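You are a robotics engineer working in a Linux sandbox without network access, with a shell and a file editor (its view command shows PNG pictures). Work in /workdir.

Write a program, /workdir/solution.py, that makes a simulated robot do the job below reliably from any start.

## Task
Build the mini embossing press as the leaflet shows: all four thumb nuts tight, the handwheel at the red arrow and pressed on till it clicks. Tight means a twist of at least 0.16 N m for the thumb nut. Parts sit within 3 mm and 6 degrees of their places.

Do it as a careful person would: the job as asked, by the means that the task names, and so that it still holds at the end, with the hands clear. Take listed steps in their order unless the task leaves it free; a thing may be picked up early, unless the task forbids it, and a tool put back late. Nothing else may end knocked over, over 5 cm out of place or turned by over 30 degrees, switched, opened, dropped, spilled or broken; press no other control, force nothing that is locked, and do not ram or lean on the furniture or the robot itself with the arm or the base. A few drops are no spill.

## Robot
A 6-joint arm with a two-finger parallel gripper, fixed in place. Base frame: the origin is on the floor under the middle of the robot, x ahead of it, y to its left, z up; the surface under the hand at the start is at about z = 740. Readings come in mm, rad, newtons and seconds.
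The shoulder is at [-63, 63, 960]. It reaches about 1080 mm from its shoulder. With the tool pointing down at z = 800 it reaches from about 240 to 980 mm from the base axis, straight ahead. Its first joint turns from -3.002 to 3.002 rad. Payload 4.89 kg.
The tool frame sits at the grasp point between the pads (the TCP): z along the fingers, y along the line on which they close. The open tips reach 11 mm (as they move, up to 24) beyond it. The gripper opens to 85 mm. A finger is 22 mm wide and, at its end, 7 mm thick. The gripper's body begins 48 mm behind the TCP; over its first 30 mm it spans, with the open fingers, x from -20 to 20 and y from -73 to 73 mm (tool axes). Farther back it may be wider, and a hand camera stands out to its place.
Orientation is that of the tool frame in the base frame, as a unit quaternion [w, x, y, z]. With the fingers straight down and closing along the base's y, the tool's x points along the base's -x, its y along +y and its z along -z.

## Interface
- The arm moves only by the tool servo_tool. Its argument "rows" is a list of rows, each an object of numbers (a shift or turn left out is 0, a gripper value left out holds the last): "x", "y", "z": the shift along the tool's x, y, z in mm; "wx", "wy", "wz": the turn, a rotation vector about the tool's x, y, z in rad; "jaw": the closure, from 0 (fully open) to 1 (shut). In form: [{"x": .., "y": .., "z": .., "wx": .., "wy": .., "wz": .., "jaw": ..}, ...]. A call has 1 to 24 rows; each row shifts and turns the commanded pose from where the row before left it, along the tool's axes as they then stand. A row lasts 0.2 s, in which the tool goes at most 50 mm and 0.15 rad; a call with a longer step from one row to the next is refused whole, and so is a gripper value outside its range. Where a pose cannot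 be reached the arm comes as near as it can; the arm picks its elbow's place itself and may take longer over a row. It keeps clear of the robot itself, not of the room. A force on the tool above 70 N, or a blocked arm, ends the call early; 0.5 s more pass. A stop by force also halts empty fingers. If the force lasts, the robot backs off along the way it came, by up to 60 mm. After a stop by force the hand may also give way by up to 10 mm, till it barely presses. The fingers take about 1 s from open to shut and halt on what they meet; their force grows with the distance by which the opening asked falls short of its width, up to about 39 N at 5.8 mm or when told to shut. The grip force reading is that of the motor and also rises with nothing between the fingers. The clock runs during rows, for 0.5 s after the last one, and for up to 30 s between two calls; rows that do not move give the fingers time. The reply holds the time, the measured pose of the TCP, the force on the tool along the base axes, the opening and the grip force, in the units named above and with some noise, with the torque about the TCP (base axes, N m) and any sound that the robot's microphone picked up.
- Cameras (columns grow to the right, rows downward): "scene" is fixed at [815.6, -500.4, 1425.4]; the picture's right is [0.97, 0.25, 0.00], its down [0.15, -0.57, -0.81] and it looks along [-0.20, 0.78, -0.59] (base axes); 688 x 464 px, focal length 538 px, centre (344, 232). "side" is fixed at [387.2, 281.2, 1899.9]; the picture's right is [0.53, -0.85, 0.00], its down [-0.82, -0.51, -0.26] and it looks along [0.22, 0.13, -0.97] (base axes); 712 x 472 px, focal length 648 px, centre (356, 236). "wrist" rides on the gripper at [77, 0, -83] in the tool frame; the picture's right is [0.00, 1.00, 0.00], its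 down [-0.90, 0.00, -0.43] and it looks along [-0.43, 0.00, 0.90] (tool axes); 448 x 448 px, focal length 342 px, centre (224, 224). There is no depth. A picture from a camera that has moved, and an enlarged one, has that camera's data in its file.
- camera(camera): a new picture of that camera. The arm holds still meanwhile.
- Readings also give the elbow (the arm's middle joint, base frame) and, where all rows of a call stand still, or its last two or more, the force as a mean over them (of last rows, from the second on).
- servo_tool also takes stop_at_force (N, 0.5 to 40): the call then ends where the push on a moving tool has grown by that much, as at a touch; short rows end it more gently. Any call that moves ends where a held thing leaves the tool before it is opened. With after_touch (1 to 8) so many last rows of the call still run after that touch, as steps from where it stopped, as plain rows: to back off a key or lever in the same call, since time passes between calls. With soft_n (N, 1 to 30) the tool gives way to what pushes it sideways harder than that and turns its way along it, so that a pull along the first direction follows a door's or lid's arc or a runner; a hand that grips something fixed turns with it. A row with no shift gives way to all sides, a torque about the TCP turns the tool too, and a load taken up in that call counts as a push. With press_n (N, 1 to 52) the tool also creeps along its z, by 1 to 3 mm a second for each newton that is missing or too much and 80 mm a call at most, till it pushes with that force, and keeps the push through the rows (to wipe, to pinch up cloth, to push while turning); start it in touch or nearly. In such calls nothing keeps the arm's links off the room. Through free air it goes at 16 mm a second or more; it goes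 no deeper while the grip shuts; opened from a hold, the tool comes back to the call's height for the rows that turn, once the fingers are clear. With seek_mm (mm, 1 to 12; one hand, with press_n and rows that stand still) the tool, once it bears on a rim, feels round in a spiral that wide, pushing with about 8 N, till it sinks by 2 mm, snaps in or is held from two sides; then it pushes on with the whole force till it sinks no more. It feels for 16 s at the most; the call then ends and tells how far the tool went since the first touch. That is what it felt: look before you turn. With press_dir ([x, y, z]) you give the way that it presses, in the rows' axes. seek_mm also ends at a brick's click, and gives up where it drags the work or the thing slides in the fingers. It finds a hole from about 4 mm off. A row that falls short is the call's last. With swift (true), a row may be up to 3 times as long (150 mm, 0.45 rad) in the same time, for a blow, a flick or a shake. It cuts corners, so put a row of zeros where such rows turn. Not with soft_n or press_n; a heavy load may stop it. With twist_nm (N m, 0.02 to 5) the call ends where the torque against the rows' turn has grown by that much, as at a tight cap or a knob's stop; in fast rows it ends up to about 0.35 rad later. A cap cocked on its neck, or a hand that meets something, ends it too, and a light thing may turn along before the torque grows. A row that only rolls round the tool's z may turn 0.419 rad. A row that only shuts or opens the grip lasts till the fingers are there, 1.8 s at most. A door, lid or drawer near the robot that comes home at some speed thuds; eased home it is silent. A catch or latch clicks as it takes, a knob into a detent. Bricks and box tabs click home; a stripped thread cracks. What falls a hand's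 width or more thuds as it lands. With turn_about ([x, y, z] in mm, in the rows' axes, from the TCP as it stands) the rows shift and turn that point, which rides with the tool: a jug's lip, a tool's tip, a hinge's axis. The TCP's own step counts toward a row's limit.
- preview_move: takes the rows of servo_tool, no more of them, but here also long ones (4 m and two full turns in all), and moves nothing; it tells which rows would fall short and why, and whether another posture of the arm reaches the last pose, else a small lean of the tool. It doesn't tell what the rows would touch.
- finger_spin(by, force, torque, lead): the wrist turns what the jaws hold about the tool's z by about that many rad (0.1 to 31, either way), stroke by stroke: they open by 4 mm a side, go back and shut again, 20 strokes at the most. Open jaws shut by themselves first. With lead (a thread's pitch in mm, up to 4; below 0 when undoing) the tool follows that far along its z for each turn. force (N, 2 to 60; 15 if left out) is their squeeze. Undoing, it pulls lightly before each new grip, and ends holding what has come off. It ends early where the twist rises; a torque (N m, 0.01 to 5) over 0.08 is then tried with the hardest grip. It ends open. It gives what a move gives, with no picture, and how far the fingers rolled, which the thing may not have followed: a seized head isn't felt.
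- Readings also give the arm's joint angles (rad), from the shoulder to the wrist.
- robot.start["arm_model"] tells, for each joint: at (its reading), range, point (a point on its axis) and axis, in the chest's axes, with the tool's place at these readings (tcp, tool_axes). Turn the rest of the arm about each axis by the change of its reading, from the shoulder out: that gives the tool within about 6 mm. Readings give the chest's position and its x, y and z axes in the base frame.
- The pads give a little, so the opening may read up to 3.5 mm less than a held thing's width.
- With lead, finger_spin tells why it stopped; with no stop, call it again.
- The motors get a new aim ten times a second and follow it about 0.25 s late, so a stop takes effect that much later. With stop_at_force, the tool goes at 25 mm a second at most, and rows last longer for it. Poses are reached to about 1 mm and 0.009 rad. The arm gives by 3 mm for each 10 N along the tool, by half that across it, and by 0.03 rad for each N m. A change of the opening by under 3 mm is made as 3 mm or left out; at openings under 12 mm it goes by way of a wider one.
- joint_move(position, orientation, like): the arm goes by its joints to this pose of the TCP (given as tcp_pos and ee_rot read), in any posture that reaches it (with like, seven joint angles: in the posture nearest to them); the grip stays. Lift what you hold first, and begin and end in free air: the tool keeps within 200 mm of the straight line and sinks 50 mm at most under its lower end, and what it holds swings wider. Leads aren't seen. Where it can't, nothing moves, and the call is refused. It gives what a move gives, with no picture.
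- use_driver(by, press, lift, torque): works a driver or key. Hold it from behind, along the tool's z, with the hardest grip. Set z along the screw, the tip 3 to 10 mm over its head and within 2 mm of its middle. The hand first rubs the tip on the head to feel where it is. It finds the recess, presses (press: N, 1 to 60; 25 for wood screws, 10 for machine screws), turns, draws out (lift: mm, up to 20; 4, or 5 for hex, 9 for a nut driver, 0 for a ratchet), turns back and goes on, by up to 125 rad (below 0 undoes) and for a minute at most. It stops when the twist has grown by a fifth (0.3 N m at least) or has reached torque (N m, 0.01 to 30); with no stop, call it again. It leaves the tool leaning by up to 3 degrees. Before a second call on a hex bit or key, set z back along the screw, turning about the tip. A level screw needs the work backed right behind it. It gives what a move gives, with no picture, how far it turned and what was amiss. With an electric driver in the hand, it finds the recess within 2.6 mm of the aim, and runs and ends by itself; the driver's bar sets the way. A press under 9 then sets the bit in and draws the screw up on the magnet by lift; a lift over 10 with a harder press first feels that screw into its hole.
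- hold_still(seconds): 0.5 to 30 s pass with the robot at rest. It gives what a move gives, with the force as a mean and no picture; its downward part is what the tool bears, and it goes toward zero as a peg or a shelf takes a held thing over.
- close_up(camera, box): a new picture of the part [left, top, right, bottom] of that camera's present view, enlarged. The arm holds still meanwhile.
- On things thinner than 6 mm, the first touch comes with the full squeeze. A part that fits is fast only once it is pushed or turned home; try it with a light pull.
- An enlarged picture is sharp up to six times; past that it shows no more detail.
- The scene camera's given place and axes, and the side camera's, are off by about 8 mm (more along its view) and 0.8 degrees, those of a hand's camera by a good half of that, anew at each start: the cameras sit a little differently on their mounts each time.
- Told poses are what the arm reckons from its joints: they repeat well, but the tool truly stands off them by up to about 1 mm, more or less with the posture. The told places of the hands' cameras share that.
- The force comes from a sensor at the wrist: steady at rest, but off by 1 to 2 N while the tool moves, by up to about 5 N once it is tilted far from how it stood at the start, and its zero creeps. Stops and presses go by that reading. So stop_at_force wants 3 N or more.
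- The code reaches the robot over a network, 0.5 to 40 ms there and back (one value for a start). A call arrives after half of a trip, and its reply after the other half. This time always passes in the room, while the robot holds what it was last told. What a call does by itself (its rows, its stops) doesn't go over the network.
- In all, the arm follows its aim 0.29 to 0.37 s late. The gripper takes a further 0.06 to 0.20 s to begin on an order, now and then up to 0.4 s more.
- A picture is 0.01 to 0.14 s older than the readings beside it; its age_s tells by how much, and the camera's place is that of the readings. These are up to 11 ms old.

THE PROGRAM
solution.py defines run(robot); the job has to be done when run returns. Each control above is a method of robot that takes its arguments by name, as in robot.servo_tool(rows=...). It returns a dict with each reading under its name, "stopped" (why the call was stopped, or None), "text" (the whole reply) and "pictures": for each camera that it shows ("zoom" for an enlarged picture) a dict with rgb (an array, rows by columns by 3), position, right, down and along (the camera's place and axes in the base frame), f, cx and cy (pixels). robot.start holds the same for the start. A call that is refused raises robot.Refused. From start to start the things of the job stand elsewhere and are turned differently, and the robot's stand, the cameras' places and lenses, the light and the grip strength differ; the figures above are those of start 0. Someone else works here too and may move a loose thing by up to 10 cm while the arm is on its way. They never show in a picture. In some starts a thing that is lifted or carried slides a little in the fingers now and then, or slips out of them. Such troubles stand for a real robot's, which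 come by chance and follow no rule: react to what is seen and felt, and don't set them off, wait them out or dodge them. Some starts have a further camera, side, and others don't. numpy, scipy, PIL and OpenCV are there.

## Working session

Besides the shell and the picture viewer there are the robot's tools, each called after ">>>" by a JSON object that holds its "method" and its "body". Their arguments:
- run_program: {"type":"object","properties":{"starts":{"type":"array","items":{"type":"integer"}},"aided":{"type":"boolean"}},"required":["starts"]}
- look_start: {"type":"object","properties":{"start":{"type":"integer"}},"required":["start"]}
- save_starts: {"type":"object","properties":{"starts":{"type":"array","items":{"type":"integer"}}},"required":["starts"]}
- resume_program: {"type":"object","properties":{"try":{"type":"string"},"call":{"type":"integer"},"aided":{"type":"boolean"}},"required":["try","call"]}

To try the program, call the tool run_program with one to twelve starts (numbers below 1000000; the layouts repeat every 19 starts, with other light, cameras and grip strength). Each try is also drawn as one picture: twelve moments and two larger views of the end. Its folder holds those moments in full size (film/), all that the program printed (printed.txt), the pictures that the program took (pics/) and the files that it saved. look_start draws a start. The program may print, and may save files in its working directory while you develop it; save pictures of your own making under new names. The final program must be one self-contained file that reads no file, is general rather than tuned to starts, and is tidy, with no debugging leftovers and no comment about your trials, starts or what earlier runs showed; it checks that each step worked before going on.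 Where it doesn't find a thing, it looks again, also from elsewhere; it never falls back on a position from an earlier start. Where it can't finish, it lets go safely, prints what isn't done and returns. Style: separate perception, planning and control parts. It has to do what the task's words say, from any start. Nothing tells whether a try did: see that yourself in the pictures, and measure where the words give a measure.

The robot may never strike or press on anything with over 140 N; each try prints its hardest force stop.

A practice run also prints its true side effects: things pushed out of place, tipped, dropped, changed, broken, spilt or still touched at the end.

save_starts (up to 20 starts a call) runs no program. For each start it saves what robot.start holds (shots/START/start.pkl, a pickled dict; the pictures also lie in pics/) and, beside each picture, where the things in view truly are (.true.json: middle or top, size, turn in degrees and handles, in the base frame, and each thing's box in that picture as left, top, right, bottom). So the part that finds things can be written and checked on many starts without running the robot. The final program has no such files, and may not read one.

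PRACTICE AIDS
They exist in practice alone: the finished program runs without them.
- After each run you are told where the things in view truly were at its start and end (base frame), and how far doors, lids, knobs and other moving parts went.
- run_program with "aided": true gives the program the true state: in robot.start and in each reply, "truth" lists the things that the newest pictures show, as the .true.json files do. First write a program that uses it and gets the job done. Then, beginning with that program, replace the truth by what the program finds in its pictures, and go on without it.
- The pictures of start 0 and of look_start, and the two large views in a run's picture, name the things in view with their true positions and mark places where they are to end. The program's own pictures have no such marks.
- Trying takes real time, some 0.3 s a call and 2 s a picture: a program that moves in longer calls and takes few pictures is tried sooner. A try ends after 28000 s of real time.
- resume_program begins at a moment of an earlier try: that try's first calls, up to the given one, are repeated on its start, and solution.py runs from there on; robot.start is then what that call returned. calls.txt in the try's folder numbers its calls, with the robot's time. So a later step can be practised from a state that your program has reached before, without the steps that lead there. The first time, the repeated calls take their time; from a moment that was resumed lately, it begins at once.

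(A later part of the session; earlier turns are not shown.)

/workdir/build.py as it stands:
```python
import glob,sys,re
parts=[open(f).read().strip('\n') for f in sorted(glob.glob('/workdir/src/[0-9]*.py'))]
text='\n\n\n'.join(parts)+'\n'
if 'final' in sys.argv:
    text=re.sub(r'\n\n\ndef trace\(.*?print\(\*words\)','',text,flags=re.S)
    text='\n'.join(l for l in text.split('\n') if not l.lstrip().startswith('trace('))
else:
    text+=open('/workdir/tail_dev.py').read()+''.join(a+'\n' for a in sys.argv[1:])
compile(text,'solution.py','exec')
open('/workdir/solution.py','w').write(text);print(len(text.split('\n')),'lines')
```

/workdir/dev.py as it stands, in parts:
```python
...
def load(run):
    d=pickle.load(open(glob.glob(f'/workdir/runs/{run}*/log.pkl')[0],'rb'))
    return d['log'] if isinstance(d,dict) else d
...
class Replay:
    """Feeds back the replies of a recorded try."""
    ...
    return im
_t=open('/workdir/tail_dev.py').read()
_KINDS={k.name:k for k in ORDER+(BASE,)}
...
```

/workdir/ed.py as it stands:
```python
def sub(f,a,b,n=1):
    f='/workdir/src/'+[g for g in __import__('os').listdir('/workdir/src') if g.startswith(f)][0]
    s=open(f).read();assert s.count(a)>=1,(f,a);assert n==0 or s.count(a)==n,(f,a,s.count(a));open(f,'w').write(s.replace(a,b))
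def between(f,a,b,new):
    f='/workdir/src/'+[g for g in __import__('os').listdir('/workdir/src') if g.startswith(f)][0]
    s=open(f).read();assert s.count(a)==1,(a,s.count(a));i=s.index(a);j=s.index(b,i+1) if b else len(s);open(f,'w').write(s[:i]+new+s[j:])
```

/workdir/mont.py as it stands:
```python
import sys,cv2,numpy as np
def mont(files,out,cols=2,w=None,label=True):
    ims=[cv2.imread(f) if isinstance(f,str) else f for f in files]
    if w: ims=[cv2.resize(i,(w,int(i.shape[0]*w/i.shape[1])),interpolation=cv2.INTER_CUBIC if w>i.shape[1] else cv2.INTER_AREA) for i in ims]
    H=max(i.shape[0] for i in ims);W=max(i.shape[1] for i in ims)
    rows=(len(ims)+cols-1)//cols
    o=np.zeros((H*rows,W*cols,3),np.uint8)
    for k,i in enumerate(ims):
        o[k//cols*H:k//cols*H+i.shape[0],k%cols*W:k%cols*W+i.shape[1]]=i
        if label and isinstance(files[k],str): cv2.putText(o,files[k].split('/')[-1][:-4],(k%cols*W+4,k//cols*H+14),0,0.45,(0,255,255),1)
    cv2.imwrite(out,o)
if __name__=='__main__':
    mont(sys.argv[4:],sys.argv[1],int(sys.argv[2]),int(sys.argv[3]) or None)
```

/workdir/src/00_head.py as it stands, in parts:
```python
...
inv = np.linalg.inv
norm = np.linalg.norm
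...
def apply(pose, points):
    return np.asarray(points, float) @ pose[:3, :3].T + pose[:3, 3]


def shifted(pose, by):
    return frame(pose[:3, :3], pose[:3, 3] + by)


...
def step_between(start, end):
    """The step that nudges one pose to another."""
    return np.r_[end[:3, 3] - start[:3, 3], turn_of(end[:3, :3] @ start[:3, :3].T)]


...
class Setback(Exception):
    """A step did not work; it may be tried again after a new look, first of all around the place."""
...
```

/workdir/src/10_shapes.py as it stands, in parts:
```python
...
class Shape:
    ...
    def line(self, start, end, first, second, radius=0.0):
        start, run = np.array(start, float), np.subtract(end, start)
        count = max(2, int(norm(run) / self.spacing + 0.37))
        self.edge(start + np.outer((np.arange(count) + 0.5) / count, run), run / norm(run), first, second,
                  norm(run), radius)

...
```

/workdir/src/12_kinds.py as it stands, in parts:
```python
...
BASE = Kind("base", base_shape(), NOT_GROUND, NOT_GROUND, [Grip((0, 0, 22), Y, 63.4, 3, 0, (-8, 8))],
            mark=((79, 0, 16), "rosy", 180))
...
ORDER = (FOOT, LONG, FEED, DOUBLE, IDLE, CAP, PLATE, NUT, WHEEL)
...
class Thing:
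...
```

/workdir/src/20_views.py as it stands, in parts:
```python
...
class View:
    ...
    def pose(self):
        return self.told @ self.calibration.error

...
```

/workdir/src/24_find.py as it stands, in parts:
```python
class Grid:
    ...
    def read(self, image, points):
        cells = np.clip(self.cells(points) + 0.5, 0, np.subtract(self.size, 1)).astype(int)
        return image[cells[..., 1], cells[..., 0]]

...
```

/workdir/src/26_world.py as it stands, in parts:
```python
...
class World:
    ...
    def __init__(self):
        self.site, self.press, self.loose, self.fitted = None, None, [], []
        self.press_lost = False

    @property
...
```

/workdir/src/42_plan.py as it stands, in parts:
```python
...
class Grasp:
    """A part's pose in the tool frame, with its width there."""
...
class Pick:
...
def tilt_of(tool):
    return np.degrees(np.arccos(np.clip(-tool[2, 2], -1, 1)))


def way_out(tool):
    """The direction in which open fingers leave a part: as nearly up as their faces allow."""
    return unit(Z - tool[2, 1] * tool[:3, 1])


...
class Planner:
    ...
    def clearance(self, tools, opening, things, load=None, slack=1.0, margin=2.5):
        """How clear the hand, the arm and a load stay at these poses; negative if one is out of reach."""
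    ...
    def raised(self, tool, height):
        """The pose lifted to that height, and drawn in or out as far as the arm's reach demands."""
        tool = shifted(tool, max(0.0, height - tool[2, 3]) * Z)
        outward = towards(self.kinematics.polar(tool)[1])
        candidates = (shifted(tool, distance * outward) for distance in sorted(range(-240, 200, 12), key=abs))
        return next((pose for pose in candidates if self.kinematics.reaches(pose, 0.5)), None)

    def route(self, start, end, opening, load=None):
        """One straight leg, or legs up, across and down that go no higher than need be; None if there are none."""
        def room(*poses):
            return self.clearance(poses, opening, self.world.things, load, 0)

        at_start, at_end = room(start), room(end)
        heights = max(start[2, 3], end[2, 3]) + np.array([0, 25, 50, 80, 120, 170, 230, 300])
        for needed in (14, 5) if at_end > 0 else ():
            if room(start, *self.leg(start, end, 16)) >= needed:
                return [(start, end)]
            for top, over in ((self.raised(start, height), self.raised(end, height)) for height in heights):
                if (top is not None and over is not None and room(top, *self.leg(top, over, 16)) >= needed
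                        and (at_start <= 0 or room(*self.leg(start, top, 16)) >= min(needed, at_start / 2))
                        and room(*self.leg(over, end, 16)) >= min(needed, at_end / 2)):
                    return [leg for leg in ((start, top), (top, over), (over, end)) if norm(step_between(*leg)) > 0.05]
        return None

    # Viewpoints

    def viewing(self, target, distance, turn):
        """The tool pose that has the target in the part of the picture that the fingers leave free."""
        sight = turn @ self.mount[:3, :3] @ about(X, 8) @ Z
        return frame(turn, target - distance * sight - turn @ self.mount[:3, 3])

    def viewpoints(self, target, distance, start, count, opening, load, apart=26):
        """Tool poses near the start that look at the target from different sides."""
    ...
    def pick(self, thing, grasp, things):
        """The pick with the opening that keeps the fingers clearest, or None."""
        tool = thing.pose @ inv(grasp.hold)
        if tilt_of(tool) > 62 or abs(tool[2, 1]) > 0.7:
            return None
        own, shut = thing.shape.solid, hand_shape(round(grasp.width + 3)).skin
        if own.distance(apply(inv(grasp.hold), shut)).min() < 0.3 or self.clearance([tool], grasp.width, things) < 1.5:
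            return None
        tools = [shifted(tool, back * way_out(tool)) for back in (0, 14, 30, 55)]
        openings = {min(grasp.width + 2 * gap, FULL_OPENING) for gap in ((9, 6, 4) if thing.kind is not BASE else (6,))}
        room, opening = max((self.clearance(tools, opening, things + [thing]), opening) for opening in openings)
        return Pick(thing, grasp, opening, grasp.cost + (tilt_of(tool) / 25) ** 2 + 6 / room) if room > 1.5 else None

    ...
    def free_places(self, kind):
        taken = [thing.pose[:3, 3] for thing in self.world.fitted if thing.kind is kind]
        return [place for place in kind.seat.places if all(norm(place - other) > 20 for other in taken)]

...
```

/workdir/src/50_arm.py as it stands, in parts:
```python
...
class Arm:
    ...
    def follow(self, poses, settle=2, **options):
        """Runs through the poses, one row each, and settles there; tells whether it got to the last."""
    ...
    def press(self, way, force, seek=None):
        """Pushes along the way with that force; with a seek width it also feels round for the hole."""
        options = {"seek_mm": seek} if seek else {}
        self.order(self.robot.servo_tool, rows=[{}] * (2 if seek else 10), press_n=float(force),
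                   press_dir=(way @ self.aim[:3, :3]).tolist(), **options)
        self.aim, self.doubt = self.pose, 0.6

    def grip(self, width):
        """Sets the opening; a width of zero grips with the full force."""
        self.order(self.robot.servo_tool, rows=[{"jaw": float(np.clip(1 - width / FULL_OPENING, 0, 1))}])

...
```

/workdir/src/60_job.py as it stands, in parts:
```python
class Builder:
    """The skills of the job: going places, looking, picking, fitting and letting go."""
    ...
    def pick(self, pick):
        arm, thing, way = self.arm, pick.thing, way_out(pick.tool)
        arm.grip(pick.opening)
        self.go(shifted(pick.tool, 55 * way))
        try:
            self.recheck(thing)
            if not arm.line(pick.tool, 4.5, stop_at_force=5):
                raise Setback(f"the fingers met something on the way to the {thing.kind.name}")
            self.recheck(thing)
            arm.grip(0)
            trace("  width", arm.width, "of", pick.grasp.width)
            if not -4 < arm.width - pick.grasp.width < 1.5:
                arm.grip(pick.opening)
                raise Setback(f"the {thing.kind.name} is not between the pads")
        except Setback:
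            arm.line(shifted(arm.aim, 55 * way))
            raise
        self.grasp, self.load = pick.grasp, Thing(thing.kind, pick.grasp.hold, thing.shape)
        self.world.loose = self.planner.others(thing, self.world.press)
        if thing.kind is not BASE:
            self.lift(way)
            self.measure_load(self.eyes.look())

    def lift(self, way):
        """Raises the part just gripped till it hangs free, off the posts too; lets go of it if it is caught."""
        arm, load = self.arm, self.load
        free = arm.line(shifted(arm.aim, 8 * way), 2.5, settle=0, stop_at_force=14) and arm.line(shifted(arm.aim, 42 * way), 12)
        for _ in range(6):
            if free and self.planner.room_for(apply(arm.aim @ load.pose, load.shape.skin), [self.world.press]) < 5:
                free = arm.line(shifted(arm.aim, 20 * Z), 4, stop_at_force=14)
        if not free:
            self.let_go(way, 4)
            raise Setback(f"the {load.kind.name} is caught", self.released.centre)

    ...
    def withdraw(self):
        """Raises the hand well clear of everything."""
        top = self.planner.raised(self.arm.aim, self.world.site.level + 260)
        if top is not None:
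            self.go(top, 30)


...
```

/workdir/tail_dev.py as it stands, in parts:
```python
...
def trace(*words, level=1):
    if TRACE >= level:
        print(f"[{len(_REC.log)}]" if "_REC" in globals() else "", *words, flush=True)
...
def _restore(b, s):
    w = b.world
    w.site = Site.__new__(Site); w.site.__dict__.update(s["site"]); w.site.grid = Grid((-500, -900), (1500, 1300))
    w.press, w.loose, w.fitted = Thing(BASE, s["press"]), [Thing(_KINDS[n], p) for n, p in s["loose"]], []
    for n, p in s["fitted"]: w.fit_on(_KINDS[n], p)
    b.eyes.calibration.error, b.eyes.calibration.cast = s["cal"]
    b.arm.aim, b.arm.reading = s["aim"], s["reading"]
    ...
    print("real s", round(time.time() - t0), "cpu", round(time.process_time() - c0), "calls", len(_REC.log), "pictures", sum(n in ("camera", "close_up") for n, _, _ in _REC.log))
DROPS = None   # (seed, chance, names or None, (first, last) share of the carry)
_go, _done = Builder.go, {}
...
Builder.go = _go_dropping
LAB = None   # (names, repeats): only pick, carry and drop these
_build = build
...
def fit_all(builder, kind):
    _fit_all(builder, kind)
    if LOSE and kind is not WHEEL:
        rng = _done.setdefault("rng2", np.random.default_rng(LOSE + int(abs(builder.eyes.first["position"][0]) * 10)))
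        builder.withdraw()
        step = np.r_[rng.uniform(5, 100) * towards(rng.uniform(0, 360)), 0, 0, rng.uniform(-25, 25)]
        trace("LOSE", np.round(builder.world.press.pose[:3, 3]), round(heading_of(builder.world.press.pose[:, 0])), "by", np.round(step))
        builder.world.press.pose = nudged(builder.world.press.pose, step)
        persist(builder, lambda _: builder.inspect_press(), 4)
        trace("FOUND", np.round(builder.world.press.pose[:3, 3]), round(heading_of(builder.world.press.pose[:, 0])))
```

View /workdir/v/a.png

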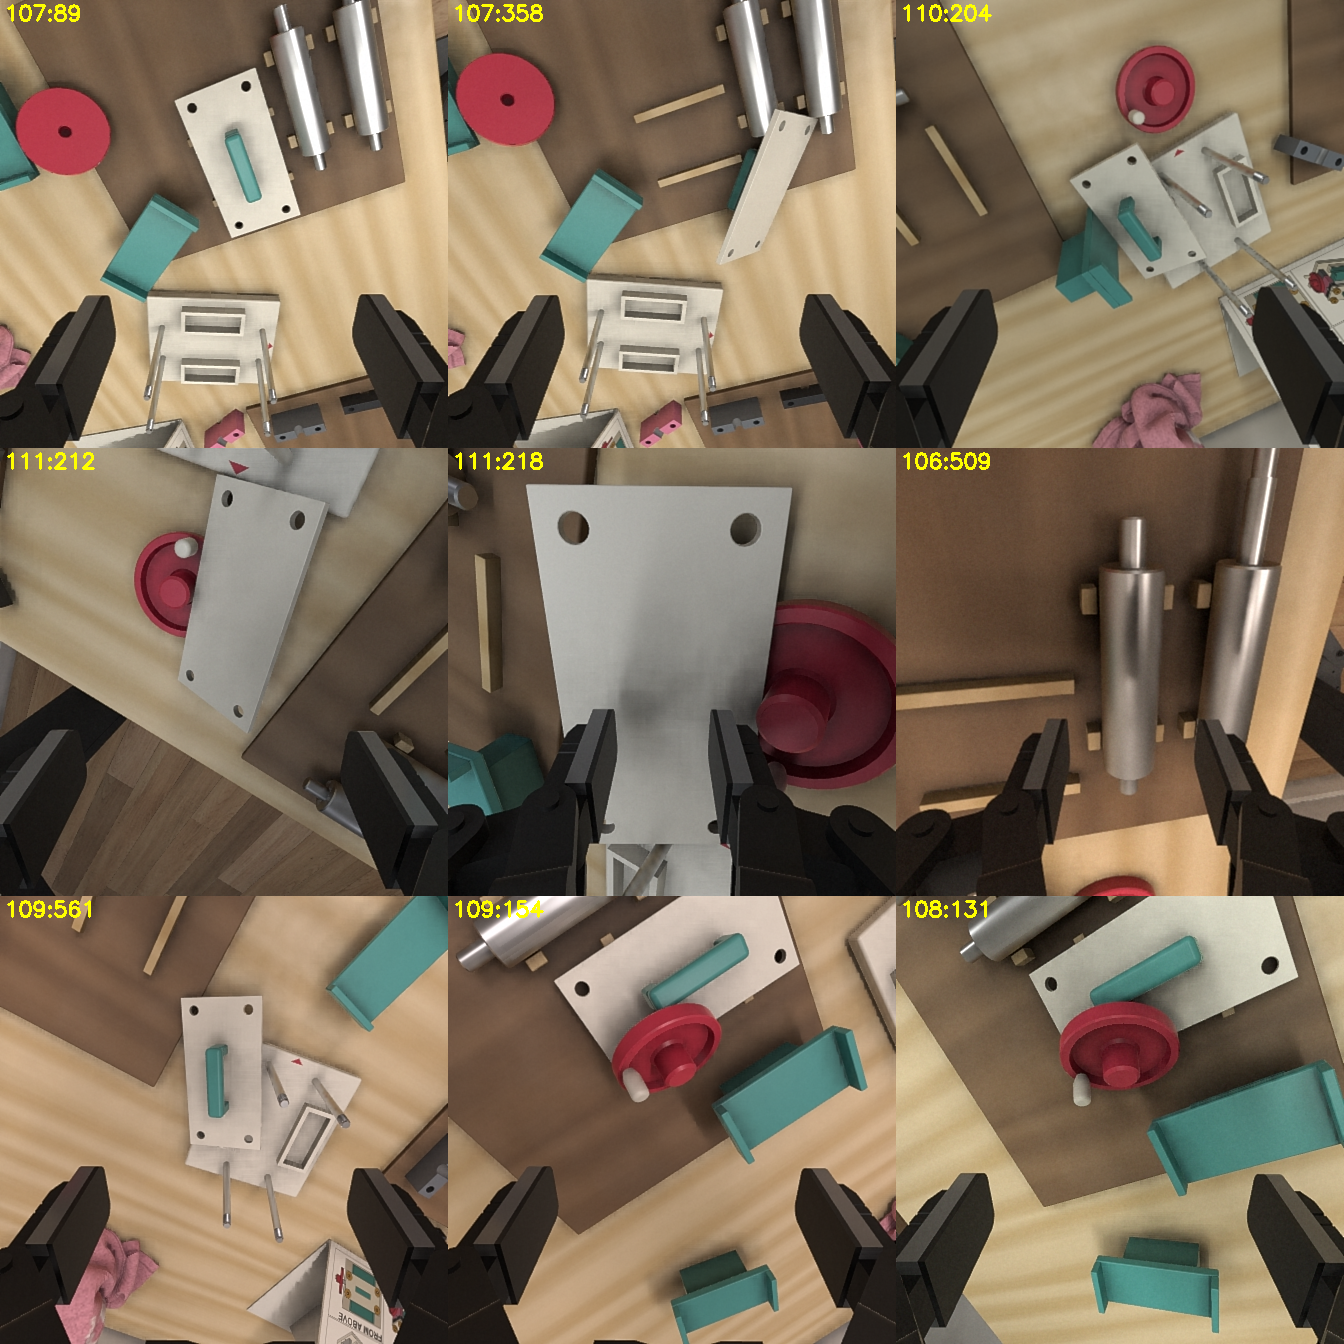

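```bash
cd /workdir && python - <<'E'
from ed import *
between('42','    def route(self','    # Viewpoints','''    def stairs(self, start, poses, is_free):
        """Waypoints beneath the poses that keep a load as low as it can stay, and rise only where they must."""
        waypoints = []
        for height in np.arange(start[2, 3], poses[0][2, 3] - 20, 20):
            low = list(itertools.takewhile(is_free, (shifted(pose, (height - pose[2, 3]) * Z) for pose in poses)))
            if len(low) > 3:
                waypoints, poses = waypoints + [low[0], low[-1]], poses[len(low) - 1:]
        return waypoints + [poses[0], poses[-1]]

    def route(self, start, end, opening, load=None):
        """One straight leg, or legs up, across and down that go no higher than need be; None if there are none."""
        def room(*poses):
            return self.clearance(poses, opening, self.world.things, load, 0)

        at_start, at_end = room(start), room(end)
        heights = max(start[2, 3], end[2, 3]) + np.array([0, 25, 50, 80, 120, 170, 230, 300])
        for needed in (14, 5) if at_end > 0 else ():
            if end[2, 3] < start[2, 3] + 40 or not load:
                if room(start, *self.leg(start, end, 16)) >= needed:
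                    return [(start, end)]
            for top, over in ((self.raised(start, height), self.raised(end, height)) for height in heights):
                across = [] if top is None or over is None else [top] + self.leg(top, over, 16)
                if (across and room(*across) >= needed
                        and (at_start <= 0 or room(*self.leg(start, top, 16)) >= min(needed, at_start / 2))
                        and room(*self.leg(over, end, 16)) >= min(needed, at_end / 2)):
                    middle = self.stairs(start, across, lambda pose: room(pose) > 17) if load else [top, over]
                    return [leg for leg in itertools.pairwise([start, *middle, end]) if norm(step_between(*leg)) > 0.05]
        return None

''')
sub('60','''and arm.line(shifted(arm.aim, 42 * way), 12)''','''and arm.line(shifted(arm.aim, 32 * way), 10)''')
# blocked grasps
sub('26','''        self.press_lost = False
''','''        self.press_lost, self.blocked = False, []
''')
sub('42','''        return Pick(thing, grasp, opening, grasp.cost + (tilt_of(tool) / 25) ** 2 + 6 / room) if room > 1.5 else None''','''        mishaps = sum(np.exp(-norm(step_between(tool, failed)) / 10) for failed in self.world.blocked)
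        cost = grasp.cost + (tilt_of(tool) / 25) ** 2 + 6 / max(room, 1) + 8 * mishaps
        return Pick(thing, grasp, opening, cost) if room > 1.5 else None''')
sub('60','''        except Setback:
            arm.line(shifted(arm.aim, 55 * way))
            raise
''','''        except Setback:
            self.world.blocked.append(pick.tool)
            arm.line(shifted(arm.aim, 55 * way))
            raise
''')
E
python - <<'E'
s=open('/workdir/tail_dev.py').read()
a=s.index('DROPS = None');b=s.index('LAB = None')
s=s[:a]+'''DROPS = None   # (seed, chance, names or None, (first, last) seconds after gripping)
_go, _pick, _done = Builder.go, Builder.lift, {}
def _lift(self, way):
    _done["t"] = self.arm.reading["clock"]
    return _pick(self, way)
Builder.lift = _lift
def _go_dropping(self, goal, stride=45.0):
    if DROPS and self.load and self.load.kind is not BASE and stride == 32:
        name = self.load.kind.name
        key = (name, len(self.world.fitted))
        rng = _done.setdefault("rng", np.random.default_rng(DROPS[0] + int(abs(self.eyes.first["position"][0]) * 10)))
        if key not in _done and (DROPS[2] is None or any(n in name for n in DROPS[2])):
            _done[key] = 1
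            legs = self.planner.route(self.arm.aim, goal, self.arm.width, self.load)
            if legs and rng.random() < DROPS[1]:
                when, t, poses = rng.uniform(*DROPS[3]), self.arm.reading["clock"] - _done["t"], []
                t0 = t
                for leg in legs:
                    for p in self.planner.leg(*leg, stride):
                        t += 0.2
                        if t < when: poses.append(p)
                    t += 0.5
                if poses: self.arm.follow(poses, 0)
                self.arm.grip(min(self.grasp.width + 8, 85))
                trace("DROP", name, np.round(self.arm.pose[:3, 3]), "to press", round(norm((self.arm.pose[:3, 3] - self.world.press.centre)[:2])), "t", round(when, 1), "in", round(t0, 1), round(t, 1))
                self.grasp = Grasp(self.grasp.hold, 999)
                raise Setback("dropped for the test")
    return _go(self, goal, stride)
Builder.go = _go_dropping
'''+s[b:]
open('/workdir/tail_dev.py','w').write(s)
E
cat > t46.py <<'E'
from dev import *
import dev
for run in ('026_start20','026_start34'):
    S=pickle.load(open(f'runs/{run}/log.pkl','rb'))['snaps'];b=Builder(Replay(run));seen=set()
    for c,s in sorted(S.items()):
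        n=len(s['fitted'])
        if n in seen: continue
        seen.add(n);dev._restore(b,s);w,p=b.world,b.planner
        kind=next(k for k in ORDER if p.free_places(k));th=min((t for t in w.loose if t.kind is kind),key=lambda t:norm(t.centre-w.press.centre))
        plan=p.plan(th)
        if not plan or not plan.fitted: continue
        w.loose.remove(th);load=Thing(kind,plan.pick.grasp.hold);start=shifted(plan.pick.tool,40*way_out(plan.pick.tool))
        end=shifted(w.press.pose@plan.goal@inv(load.pose),kind.seat.looks[0]*w.press.pose[:3,:3]@kind.seat.way)
        t=time.time();legs=p.route(start,end,plan.pick.grasp.width,load)
        print(kind.name[:8],round(time.time()-t,1),[(round(norm((e-s)[:2,3])),round((e-s)[2,3])) for s,e in legs])
E
python t46.py
```

```text
foot bea 0.1 [(46, 0), (0, 80), (46, 0), (0, 36), (164, 0)]
foot bea 0.1 [(213, 0), (0, 116), (92, 0)]
long dri 0.1 [(41, 0), (0, 20), (172, 0), (0, 93), (121, 0), (0, -25)]
feed tab 0.1 [(138, 0), (0, 60), (44, 0), (0, 28), (100, 0)]
double b 0.1 [(61, 0), (0, 60), (74, 0), (0, 20), (99, 0), (0, 20), (41, 0), (0, 20)]
short id 0.1 [(44, 0), (0, 40), (105, 0), (0, 20), (61, 0), (0, 54), (93, 0), (0, -25)]
bearing  0.1 [(154, 0), (0, 118), (126, 0)]
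bearing  0.1 [(259, 0), (0, 60), (46, 0), (0, 40), (109, 0), (0, 21)]
handle p 0.1 [(47, 0), (0, 40), (63, 0), (0, 40), (47, 0), (0, 27), (78, 0)]
thumb nu 0.1 [(119, 0), (0, 80), (46, 0), (0, 20), (47, 0), (0, 30)]
thumb nu 0.1 [(229, 0), (0, 60), (44, 0), (0, 40), (71, 0), (0, 31)]
thumb nu 0.1 [(257, 0), (0, 100), (91, 0), (0, 30), (62, 0)]
thumb nu 0.1 [(294, 0), (0, 80), (47, 0), (0, 50), (111, 0)]
handwhee 0.1 [(360, 0), (0, -25)]
foot bea 0.1 [(15, 0), (0, 115), (64, 0)]
foot bea 0.1 [(0, 20), (233, 0), (0, 95), (94, 0)]
long dri 0.1 [(40, 0), (0, 20), (82, 0), (0, 20), (172, 0), (0, 73), (121, 0), (0, -25)]
feed tab 0.1 [(63, 0), (0, 60), (63, 0), (0, 27), (93, 0)]
double b 0.0 [(121, 0), (0, 60), (46, 0), (0, 56), (95, 0)]
double b 0.1 [(146, 0), (0, 116), (123, 0)]
short id 0.1 [(43, 0), (0, 40), (162, 0), (0, 20), (61, 0), (0, 29), (109, 0)]
bearing  0.1 [(219, 0), (0, 119), (122, 0)]
handle p 0.0 [(73, 0), (0, 107), (194, 0)]
thumb nu 0.1 [(207, 0), (0, 60), (46, 0), (0, 40), (62, 0), (0, 31)]
thumb nu 0.1 [(243, 0), (0, 80), (45, 0), (0, 20), (45, 0), (0, 31)]
thumb nu 0.1 [(273, 0), (0, 60), (44, 0), (0, 70), (107, 0)]
thumb nu 0.1 [(287, 0), (0, 100), (90, 0), (0, 29), (61, 0)]
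handwhee 0.1 [(361, 0), (0, -25)]
```

```bash
cd /workdir && python - <<'E'
from ed import *
sub('42','''        at_start, at_end = room(start), room(end)
''','''        def beside_press(pose):
            middle = apply(inv(self.world.press.pose) @ pose, load.centre)
            return room(pose) > 17 and (abs(middle[:2]) > BASE.shape.hull.max(0)[:2] + 20).any()

        at_start, at_end = room(start), room(end)
''')
sub('42','self.stairs(start, across, lambda pose: room(pose) > 17)','self.stairs(start, across, beside_press)')
s=open('tail_dev.py').read()
s=s.replace('''        builder.withdraw()
        step''','''        if rng.random() > 0.3: return
        builder.withdraw()
        step''')
open('tail_dev.py','w').write(s)
E
python t46.py | head -14; python build.py 'DROPS=(2,0.5,None,(2.3,6.5))' 'LOSE=1'
```

```text
foot bea 0.0 [(46, 0), (0, 116), (209, 0)]
foot bea 0.1 [(198, 0), (0, 116), (107, 0)]
long dri 0.1 [(41, 0), (0, 20), (172, 0), (0, 93), (121, 0), (0, -25)]
feed tab 0.1 [(138, 0), (0, 88), (144, 0)]
double b 0.0 [(61, 0), (0, 120), (213, 0)]
short id 0.1 [(44, 0), (0, 40), (105, 0), (0, 74), (154, 0), (0, -25)]
bearing  0.1 [(154, 0), (0, 118), (126, 0)]
bearing  0.1 [(259, 0), (0, 60), (46, 0), (0, 61), (109, 0)]
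handle p 0.0 [(47, 0), (0, 40), (63, 0), (0, 67), (125, 0)]
thumb nu 0.1 [(119, 0), (0, 130), (94, 0)]
thumb nu 0.1 [(229, 0), (0, 131), (115, 0)]
thumb nu 0.1 [(257, 0), (0, 130), (153, 0)]
thumb nu 0.1 [(294, 0), (0, 130), (158, 0)]
handwhee 0.1 [(360, 0), (0, -25)]
2581 lines
```

>>> {"method": "run_program", "body": {"starts": [112,113,114,115,116,117,118,119]}}

```text
start 112: the program ran to its end; ended at 2201 s after 880 calls; force stops 0; side effects: none; picture: runs/029_start112/film.png
truly, at the start (base frame, mm): press base middle [706.0, 397.0, 801.0], turned -44.0 degrees; foot bearing middle [438.0, 385.0, 765.0], turned -45.0 degrees; foot bearing middle [614.0, 499.0, 763.0], turned -107.0 degrees; double bearing middle [407.0, 479.0, 765.0], turned 170.0 degrees; double bearing middle [576.0, 570.0, 762.0], turned -28.0 degrees; bearing cap middle [382.0, 328.0, 755.0], turned 25.0 degrees; bearing cap middle [517.0, 682.0, 749.0], turned 112.0 degrees; long drive roller middle [738.0, 10.0, 763.0], turned 45.0 degrees; short idle roller middle [768.0, 61.0, 763.0], turned 45.0 degrees; feed table middle [803.0, 271.0, 779.0], turned -53.0 degrees; feed table middle [992.0, 185.0, 775.0], turned -1.0 degrees; handle plate middle [792.0, 141.0, 776.0], turned -45.0 degrees; thumb nut middle [296.0, 477.0, 755.0], turned 158.0 degrees; thumb nut middle [313.0, 548.0, 755.0], turned -23.0 degrees; thumb nut middle [402.0, 577.0, 755.0], turned -156.0 degrees; thumb nut middle [429.0, 626.0, 755.0], turned -135.0 degrees
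truly, at the end (base frame, mm): press base middle [705.0, 397.0, 801.0], turned -144.0 degrees; foot bearing middle [759.0, 435.0, 773.0], turned 36.0 degrees; foot bearing middle [651.0, 357.0, 773.0], turned -144.0 degrees; double bearing middle [759.0, 435.0, 807.0], turned 36.0 degrees; double bearing middle [652.0, 358.0, 807.0], turned -144.0 degrees; bearing cap middle [759.0, 435.0, 833.0], turned 36.0 degrees; bearing cap middle [652.0, 358.0, 833.0], turned 36.0 degrees; long drive roller middle [694.0, 389.0, 789.0], turned -54.0 degrees; short idle roller middle [705.0, 397.0, 823.0], turned -54.0 degrees; feed table middle [679.0, 433.0, 787.0], turned -144.0 degrees; feed table middle [731.0, 360.0, 787.0], turned 36.0 degrees; handle plate middle [705.0, 397.0, 860.0], turned -144.0 degrees; thumb nut middle [667.0, 336.0, 856.0], turned -115.0 degrees; thumb nut middle [743.0, 457.0, 856.0], turned 36.0 degrees; thumb nut middle [774.0, 413.0, 856.0], turned -24.0 degrees; thumb nut middle [636.0, 380.0, 856.0], turned -92.0 degrees
Setback: dropped for the test.
Setback: dropped for the test.
Setback: dropped for the test.
Setback: the double bearing is not where it was.
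Setback: dropped for the test.
Setback: the part slipped out of the fingers.
Setback: dropped for the test.
Setback: dropped for the test.
The press is built.
real s 1877 cpu 262 calls 880 pictures 287

start 113: the program ran to its end; ended at 1101 s after 624 calls; force stops 0; side effects: ep hood is still touched; picture: runs/029_start113/film.png
truly, at the start (base frame, mm): press base middle [711.0, 494.0, 801.0], turned -154.0 degrees; foot bearing middle [295.0, 545.0, 765.0], turned -58.0 degrees; foot bearing middle [517.0, 591.0, 765.0], turned 53.0 degrees; double bearing middle [328.0, 502.0, 765.0], turned 119.0 degrees; double bearing middle [553.0, 659.0, 749.0], turned -135.0 degrees; bearing cap middle [358.0, 613.0, 757.0], turned -129.0 degrees; bearing cap middle [486.0, 737.0, 754.0], turned 155.0 degrees; long drive roller middle [703.0, 116.0, 763.0], turned 45.0 degrees; short idle roller middle [733.0, 167.0, 763.0], turned 45.0 degrees; feed table middle [820.0, 340.0, 779.0], turned -45.0 degrees; feed table middle [1068.0, 331.0, 771.0], turned 120.0 degrees; handle plate middle [757.0, 248.0, 776.0], turned -45.0 degrees; thumb nut middle [208.0, 567.0, 749.0], turned -34.0 degrees; thumb nut middle [256.0, 586.0, 755.0], turned -66.0 degrees; thumb nut middle [348.0, 687.0, 755.0], turned -135.0 degrees; thumb nut middle [393.0, 733.0, 755.0], turned -135.0 degrees
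truly, at the end (base frame, mm): press base middle [700.0, 494.0, 801.0], turned -154.0 degrees; foot bearing middle [760.0, 524.0, 773.0], turned -154.0 degrees; foot bearing middle [641.0, 465.0, 773.0], turned -154.0 degrees; double bearing middle [641.0, 465.0, 807.0], turned 26.0 degrees; double bearing middle [760.0, 523.0, 807.0], turned -154.0 degrees; bearing cap middle [641.0, 465.0, 833.0], turned -154.0 degrees; bearing cap middle [759.0, 524.0, 833.0], turned -153.0 degrees; long drive roller middle [687.0, 488.0, 789.0], turned -64.0 degrees; short idle roller middle [700.0, 494.0, 823.0], turned -64.0 degrees; feed table middle [719.0, 454.0, 787.0], turned -154.0 degrees; feed table middle [680.0, 534.0, 787.0], turned -154.0 degrees; handle plate middle [758.0, 347.0, 811.0], turned -92.0 degrees; thumb nut middle [208.0, 567.0, 749.0], turned -33.0 degrees; thumb nut middle [256.0, 585.0, 755.0], turned -66.0 degrees; thumb nut middle [348.0, 687.0, 755.0], turned -135.0 degrees; thumb nut middle [393.0, 732.0, 755.0], turned -135.0 degrees
.press.centre, 240, 380, 3)
    ~~~~~~~~~~~~~~~^^^^^^^^^^^^^^^^^^^^^^^^^^^^^^^^^
  File "solution.py", line 1976, in inspect
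    self.world.update(views, centre, reach, doubted)
    ~~~~~~~~~~~~~~~~~^^^^^^^^^^^^^^^^^^^^^^^^^^^^^^^
  File "solution.py", line 1248, in update
    for thing in find(kinds, views, self.things, grid, area, self.ground, hints):
                 ~~~~^^^^^^^^^^^^^^^^^^^^^^^^^^^^^^^^^^^^^^^^^^^^^^^^^^^^^^^^^^^
  File "solution.py", line 1059, in find
    cover = grid.cover(views, [unhidden(view, things) for view in views], kinds[0].hue, floor + shown_height(kinds))[0]
            ~~~~~~~~~~^^^^^^^^^^^^^^^^^^^^^^^^^^^^^^^^^^^^^^^^^^^^^^^^^^^^^^^^^^^^^^^^^^^^^^^^^^^^^^^^^^^^^^^^^^^^^^
  File "solution.py", line 828, in cover
    return total[..., 0] / np.maximum(total[..., 1], 0.5), total[..., 1]
           ~~~~~^^^^^^^^
TypeError: 'int' object is not subscriptable

real s 951 cpu 191 calls 624 pictures 207

start 114: the program ran to its end; ended at 2317 s after 955 calls; force stops 0; side effects: none; picture: runs/029_start114/film.png
truly, at the start (base frame, mm): press base middle [682.0, 397.0, 801.0], turned 69.0 degrees; foot bearing middle [486.0, 443.0, 765.0], turned -64.0 degrees; foot bearing middle [570.0, 516.0, 765.0], turned -45.0 degrees; double bearing middle [325.0, 420.0, 749.0], turned -135.0 degrees; double bearing middle [527.0, 559.0, 765.0], turned -45.0 degrees; bearing cap middle [463.0, 535.0, 757.0], turned -135.0 degrees; bearing cap middle [598.0, 632.0, 753.0], turned -65.0 degrees; long drive roller middle [753.0, 36.0, 763.0], turned 49.0 degrees; short idle roller middle [779.0, 89.0, 763.0], turned 49.0 degrees; feed table middle [833.0, 290.0, 779.0], turned -170.0 degrees; feed table middle [1047.0, 321.0, 771.0], turned -102.0 degrees; handle plate middle [798.0, 171.0, 776.0], turned -41.0 degrees; thumb nut middle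 [353.0, 528.0, 755.0], turned -152.0 degrees; thumb nut middle [373.0, 571.0, 755.0], turned -135.0 degrees; thumb nut middle [418.0, 617.0, 755.0], turned -135.0 degrees; thumb nut middle [482.0, 673.0, 755.0], turned 48.0 degrees
truly, at the end (base frame, mm): press base middle [681.0, 398.0, 801.0], turned -151.0 degrees; foot bearing middle [739.0, 430.0, 773.0], turned -151.0 degrees; foot bearing middle [623.0, 365.0, 773.0], turned -151.0 degrees; double bearing middle [739.0, 430.0, 807.0], turned -151.0 degrees; double bearing middle [623.0, 365.0, 807.0], turned 30.0 degrees; bearing cap middle [623.0, 365.0, 833.0], turned -152.0 degrees; bearing cap middle [739.0, 429.0, 833.0], turned -150.0 degrees; long drive roller middle [669.0, 391.0, 789.0], turned 119.0 degrees; short idle roller middle [681.0, 398.0, 823.0], turned 119.0 degrees; feed table middle [702.0, 358.0, 787.0], turned 29.0 degrees; feed table middle [659.0, 437.0, 787.0], turned -151.0 degrees; handle plate middle [681.0, 398.0, 860.0], turned -152.0 degrees; thumb nut middle [610.0, 389.0, 856.0], turned -128.0 degrees; thumb nut middle [725.0, 453.0, 856.0], turned -89.0 degrees; thumb nut middle [751.0, 406.0, 856.0], turned -141.0 degrees; thumb nut middle [636.0, 342.0, 856.0], turned 157.0 degrees
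Setback: dropped for the test.
Setback: dropped for the test.
Setback: the part slipped out of the fingers.
A feed table has left its seat.
Setback: dropped for the test.
Setback: dropped for the test.
Setback: dropped for the test.
Setback: dropped for the test.
Setback: the press is not where it was.
Setback: dropped for the test.
Setback: the part slipped out of the fingers.
Setback: the part slipped out of the fingers.
Setback: dropped for the test.
The press is built.
real s 2031 cpu 295 calls 955 pictures 311

start 115: the program ran to its end; ended at 2028 s after 795 calls; force stops 0; side effects: none; picture: runs/029_start115/film.png
truly, at the start (base frame, mm): press base middle [670.0, 483.0, 801.0], turned -74.0 degrees; foot bearing middle [403.0, 530.0, 765.0], turned 130.0 degrees; foot bearing middle [535.0, 622.0, 765.0], turned -45.0 degrees; double bearing middle [353.0, 579.0, 765.0], turned 50.0 degrees; double bearing middle [611.0, 701.0, 761.0], turned 165.0 degrees; bearing cap middle [259.0, 586.0, 754.0], turned -113.0 degrees; bearing cap middle [475.0, 700.0, 757.0], turned -65.0 degrees; long drive roller middle [738.0, 151.0, 763.0], turned 45.0 degrees; short idle roller middle [768.0, 202.0, 763.0], turned 45.0 degrees; feed table middle [871.0, 358.0, 779.0], turned 102.0 degrees; feed table middle [1010.0, 289.0, 778.0], turned 16.0 degrees; handle plate middle [792.0, 283.0, 776.0], turned -45.0 degrees; thumb nut middle [286.0, 664.0, 755.0], turned 15.0 degrees; thumb nut middle [349.0, 672.0, 755.0], turned 40.0 degrees; thumb nut middle [421.0, 728.0, 755.0], turned 76.0 degrees; thumb nut middle [555.0, 743.0, 747.0], turned -172.0 degrees
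truly, at the end (base frame, mm): press base middle [671.0, 483.0, 801.0], turned -123.0 degrees; foot bearing middle [708.0, 539.0, 773.0], turned 57.0 degrees; foot bearing middle [635.0, 428.0, 773.0], turned -123.0 degrees; double bearing middle [708.0, 539.0, 807.0], turned 57.0 degrees; double bearing middle [635.0, 428.0, 807.0], turned -123.0 degrees; bearing cap middle [635.0, 428.0, 833.0], turned -123.0 degrees; bearing cap middle [707.0, 539.0, 833.0], turned -123.0 degrees; long drive roller middle [664.0, 472.0, 789.0], turned 147.0 degrees; short idle roller middle [672.0, 484.0, 823.0], turned 147.0 degrees; feed table middle [633.0, 508.0, 787.0], turned 57.0 degrees; feed table middle [709.0, 459.0, 787.0], turned 57.0 degrees; handle plate middle [671.0, 484.0, 860.0], turned -123.0 degrees; thumb nut middle [657.0, 413.0, 856.0], turned 23.0 degrees; thumb nut middle [730.0, 524.0, 856.0], turned 78.0 degrees; thumb nut middle [612.0, 443.0, 856.0], turned 179.0 degrees; thumb nut middle [685.0, 553.0, 856.0], turned -162.0 degrees
Setback: dropped for the test.
Setback: dropped for the test.
Setback: dropped for the test.
Setback: dropped for the test.
Setback: dropped for the test.
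Setback: dropped for the test.
Setback: the press is not where it was.
The press is built.
real s 1772 cpu 213 calls 795 pictures 255

start 116: the program ran to its end; ended at 2138 s after 890 calls; force stops 0; side effects: none; picture: runs/029_start116/film.png
truly, at the start (base frame, mm): press base middle [758.0, 346.0, 801.0], turned -119.0 degrees; foot bearing middle [492.0, 334.0, 765.0], turned 164.0 degrees; foot bearing middle [616.0, 469.0, 765.0], turned 60.0 degrees; double bearing middle [367.0, 356.0, 765.0], turned 96.0 degrees; double bearing middle [527.0, 488.0, 765.0], turned -45.0 degrees; bearing cap middle [451.0, 468.0, 757.0], turned -52.0 degrees; bearing cap middle [440.0, 576.0, 757.0], turned -136.0 degrees; long drive roller middle [774.0, -25.0, 763.0], turned 45.0 degrees; short idle roller middle [803.0, 26.0, 763.0], turned 45.0 degrees; feed table middle [891.0, 198.0, 779.0], turned -45.0 degrees; feed table middle [1026.0, 113.0, 779.0], turned -172.0 degrees; handle plate middle [827.0, 106.0, 776.0], turned -45.0 degrees; thumb nut middle [328.0, 455.0, 755.0], turned -135.0 degrees; thumb nut middle [356.0, 523.0, 755.0], turned -17.0 degrees; thumb nut middle [404.0, 548.0, 755.0], turned 103.0 degrees; thumb nut middle [556.0, 660.0, 747.0], turned 80.0 degrees
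truly, at the end (base frame, mm): press base middle [756.0, 347.0, 801.0], turned -129.0 degrees; foot bearing middle [715.0, 295.0, 773.0], turned 51.0 degrees; double bearing middle [798.0, 399.0, 807.0], turned 51.0 degrees; double bearing middle [715.0, 296.0, 807.0], turned -129.0 degrees; bearing cap middle [798.0, 398.0, 833.0], turned -128.0 degrees; bearing cap middle [714.0, 295.0, 833.0], turned -128.0 degrees; long drive roller middle [748.0, 336.0, 789.0], turned -39.0 degrees; short idle roller middle [756.0, 347.0, 823.0], turned 141.0 degrees; feed table middle [791.0, 319.0, 787.0], turned -129.0 degrees; feed table middle [721.0, 375.0, 787.0], turned -129.0 degrees; handle plate middle [756.0, 347.0, 860.0], turned -129.0 degrees; thumb nut middle [736.0, 278.0, 856.0], turned -120.0 degrees; thumb nut middle [776.0, 415.0, 856.0], turned 24.0 degrees; thumb nut middle [818.0, 381.0, 856.0], turned -67.0 degrees; thumb nut middle [694.0, 312.0, 856.0], turned 38.0 degrees; handwheel middle [689.0, 264.0, 789.0], turned -39.0 degrees
Setback: dropped for the test.
Setback: the part slipped out of the fingers.
Setback: dropped for the test.
Setback: dropped for the test.
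Setback: dropped for the test.
Setback: dropped for the test.
Setback: dropped for the test.
Setback: dropped for the test.
Setback: the press is not where it was.
The press is built.
real s 1913 cpu 275 calls 890 pictures 291

start 117: the program ran to its end; ended at 2180 s after 942 calls; force stops 0; side effects: none; picture: runs/029_start117/film.png
truly, at the start (base frame, mm): press base middle [571.0, 442.0, 801.0], turned 27.0 degrees; foot bearing middle [397.0, 486.0, 765.0], turned 147.0 degrees; foot bearing middle [505.0, 594.0, 757.0], turned -130.0 degrees; double bearing middle [242.0, 370.0, 749.0], turned -118.0 degrees; double bearing middle [412.0, 670.0, 762.0], turned 125.0 degrees; bearing cap middle [323.0, 484.0, 757.0], turned -31.0 degrees; bearing cap middle [322.0, 636.0, 757.0], turned -151.0 degrees; long drive roller middle [620.0, 41.0, 763.0], turned 45.0 degrees; short idle roller middle [650.0, 92.0, 763.0], turned 45.0 degrees; feed table middle [736.0, 265.0, 779.0], turned -45.0 degrees; feed table middle [1001.0, 309.0, 771.0], turned -119.0 degrees; handle plate middle [673.0, 173.0, 776.0], turned -45.0 degrees; thumb nut middle [158.0, 494.0, 755.0], turned 34.0 degrees; thumb nut middle [246.0, 560.0, 755.0], turned -159.0 degrees; thumb nut middle [277.0, 617.0, 755.0], turned -135.0 degrees; thumb nut middle [347.0, 695.0, 755.0], turned 82.0 degrees
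truly, at the end (base frame, mm): press base middle [569.0, 443.0, 801.0], turned -45.0 degrees; foot bearing middle [616.0, 397.0, 773.0], turned 135.0 degrees; foot bearing middle [522.0, 490.0, 773.0], turned -45.0 degrees; double bearing middle [522.0, 490.0, 807.0], turned 135.0 degrees; double bearing middle [616.0, 397.0, 807.0], turned 135.0 degrees; bearing cap middle [521.0, 490.0, 833.0], turned 135.0 degrees; bearing cap middle [616.0, 396.0, 833.0], turned 135.0 degrees; long drive roller middle [578.0, 433.0, 789.0], turned -135.0 degrees; short idle roller middle [569.0, 443.0, 823.0], turned -135.0 degrees; feed table middle [537.0, 411.0, 787.0], turned 135.0 degrees; feed table middle [601.0, 475.0, 787.0], turned 135.0 degrees; handle plate middle [569.0, 442.0, 860.0], turned 135.0 degrees; thumb nut middle [597.0, 377.0, 856.0], turned 108.0 degrees; thumb nut middle [541.0, 509.0, 856.0], turned 136.0 degrees; thumb nut middle [635.0, 415.0, 856.0], turned -82.0 degrees; thumb nut middle [503.0, 470.0, 856.0], turned -105.0 degrees
Setback: the part slipped out of the fingers.
Setback: dropped for the test.
Setback: dropped for the test.
Setback: dropped for the test.
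Setback: the bearing cap does not go on.
Setback: the bearing cap does not go on.
Setback: the bearing cap does not go on.
Setback: dropped for the test.
Setback: the press is not where it was.
Setback: dropped for the test.
The press is built.
real s 1924 cpu 206 calls 942 pictures 299

start 118: the program ran to its end; ended at 2033 s after 806 calls; force stops 0; side effects: none; picture: runs/029_start118/film.png
truly, at the start (base frame, mm): press base middle [499.0, 425.0, 801.0], turned -44.0 degrees; foot bearing middle [261.0, 436.0, 765.0], turned -107.0 degrees; foot bearing middle [414.0, 589.0, 765.0], turned 14.0 degrees; double bearing middle [246.0, 556.0, 765.0], turned -93.0 degrees; double bearing middle [470.0, 673.0, 757.0], turned 138.0 degrees; bearing cap middle [159.0, 483.0, 756.0], turned 115.0 degrees; bearing cap middle [303.0, 646.0, 757.0], turned -43.0 degrees; long drive roller middle [572.0, 71.0, 763.0], turned 44.0 degrees; short idle roller middle [602.0, 121.0, 763.0], turned 44.0 degrees; feed table middle [665.0, 328.0, 779.0], turned 101.0 degrees; feed table middle [965.0, 316.0, 771.0], turned 83.0 degrees; handle plate middle [628.0, 201.0, 776.0], turned -46.0 degrees; thumb nut middle [128.0, 528.0, 755.0], turned 161.0 degrees; thumb nut middle [192.0, 613.0, 755.0], turned -133.0 degrees; thumb nut middle [236.0, 660.0, 755.0], turned -133.0 degrees; thumb nut middle [300.0, 724.0, 755.0], turned -159.0 degrees
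truly, at the end (base frame, mm): press base middle [486.0, 425.0, 801.0], turned -44.0 degrees; foot bearing middle [534.0, 379.0, 773.0], turned 136.0 degrees; foot bearing middle [438.0, 471.0, 773.0], turned 136.0 degrees; double bearing middle [534.0, 379.0, 807.0], turned -44.0 degrees; double bearing middle [438.0, 471.0, 807.0], turned 136.0 degrees; bearing cap middle [438.0, 470.0, 833.0], turned -44.0 degrees; bearing cap middle [534.0, 380.0, 833.0], turned 136.0 degrees; long drive roller middle [496.0, 415.0, 789.0], turned 46.0 degrees; short idle roller middle [486.0, 425.0, 823.0], turned 46.0 degrees; feed table middle [455.0, 393.0, 787.0], turned -44.0 degrees; feed table middle [518.0, 457.0, 787.0], turned -44.0 degrees; handle plate middle [487.0, 424.0, 860.0], turned 136.0 degrees; thumb nut middle [515.0, 360.0, 856.0], turned 78.0 degrees; thumb nut middle [420.0, 451.0, 856.0], turned -81.0 degrees; thumb nut middle [553.0, 399.0, 856.0], turned 48.0 degrees; thumb nut middle [457.0, 490.0, 856.0], turned 139.0 degrees
Setback: dropped for the test.
Setback: dropped for the test.
Setback: dropped for the test.
Setback: the long drive roller is not where it was.
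Setback: dropped for the test.
Setback: dropped for the test.
Setback: dropped for the test.
Setback: dropped for the test.
The press is built.
real s 1846 cpu 222 calls 806 pictures 254

start 119: the program ran to its end; ended at 2049 s after 840 calls; force stops 0; side effects: none; picture: runs/029_start119/film.png
truly, at the start (base frame, mm): press base middle [561.0, 458.0, 801.0], turned 12.0 degrees; foot bearing middle [395.0, 599.0, 765.0], turned -140.0 degrees; foot bearing middle [477.0, 626.0, 765.0], turned -63.0 degrees; double bearing middle [264.0, 503.0, 765.0], turned -67.0 degrees; double bearing middle [417.0, 732.0, 749.0], turned -123.0 degrees; bearing cap middle [167.0, 525.0, 749.0], turned -144.0 degrees; bearing cap middle [344.0, 672.0, 757.0], turned -45.0 degrees; long drive roller middle [617.0, 110.0, 763.0], turned 46.0 degrees; short idle roller middle [645.0, 162.0, 763.0], turned 46.0 degrees; feed table middle [749.0, 322.0, 779.0], turned 48.0 degrees; feed table middle [911.0, 332.0, 771.0], turned -141.0 degrees; handle plate middle [667.0, 243.0, 776.0], turned -44.0 degrees; thumb nut middle [187.0, 597.0, 755.0], turned -135.0 degrees; thumb nut middle [202.0, 648.0, 755.0], turned 165.0 degrees; thumb nut middle [277.0, 687.0, 755.0], turned -135.0 degrees; thumb nut middle [327.0, 764.0, 755.0], turned 19.0 degrees
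truly, at the end (base frame, mm): press base middle [561.0, 459.0, 801.0], turned -118.0 degrees; foot bearing middle [593.0, 518.0, 773.0], turned -118.0 degrees; foot bearing middle [530.0, 400.0, 773.0], turned -118.0 degrees; double bearing middle [530.0, 401.0, 807.0], turned -118.0 degrees; double bearing middle [593.0, 518.0, 807.0], turned 62.0 degrees; bearing cap middle [530.0, 400.0, 833.0], turned -118.0 degrees; bearing cap middle [592.0, 517.0, 833.0], turned -119.0 degrees; long drive roller middle [555.0, 447.0, 789.0], turned 152.0 degrees; short idle roller middle [561.0, 460.0, 823.0], turned 152.0 degrees; feed table middle [521.0, 480.0, 787.0], turned 62.0 degrees; feed table middle [601.0, 438.0, 787.0], turned 62.0 degrees; handle plate middle [561.0, 458.0, 860.0], turned -118.0 degrees; thumb nut middle [616.0, 504.0, 856.0], turned -2.0 degrees; thumb nut middle [554.0, 388.0, 856.0], turned -86.0 degrees; thumb nut middle [568.0, 530.0, 856.0], turned -64.0 degrees; thumb nut middle [506.0, 413.0, 856.0], turned -137.0 degrees
Setback: dropped for the test.
Setback: dropped for the test.
Setback: dropped for the test.
Setback: the short idle roller is not where it was.
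Setback: dropped for the test.
Setback: dropped for the test.
Setback: dropped for the test.
Setback: the press is not where it was.
Setback: dropped for the test.
The press is built.
real s 1798 cpu 240 calls 840 pictures 276
```

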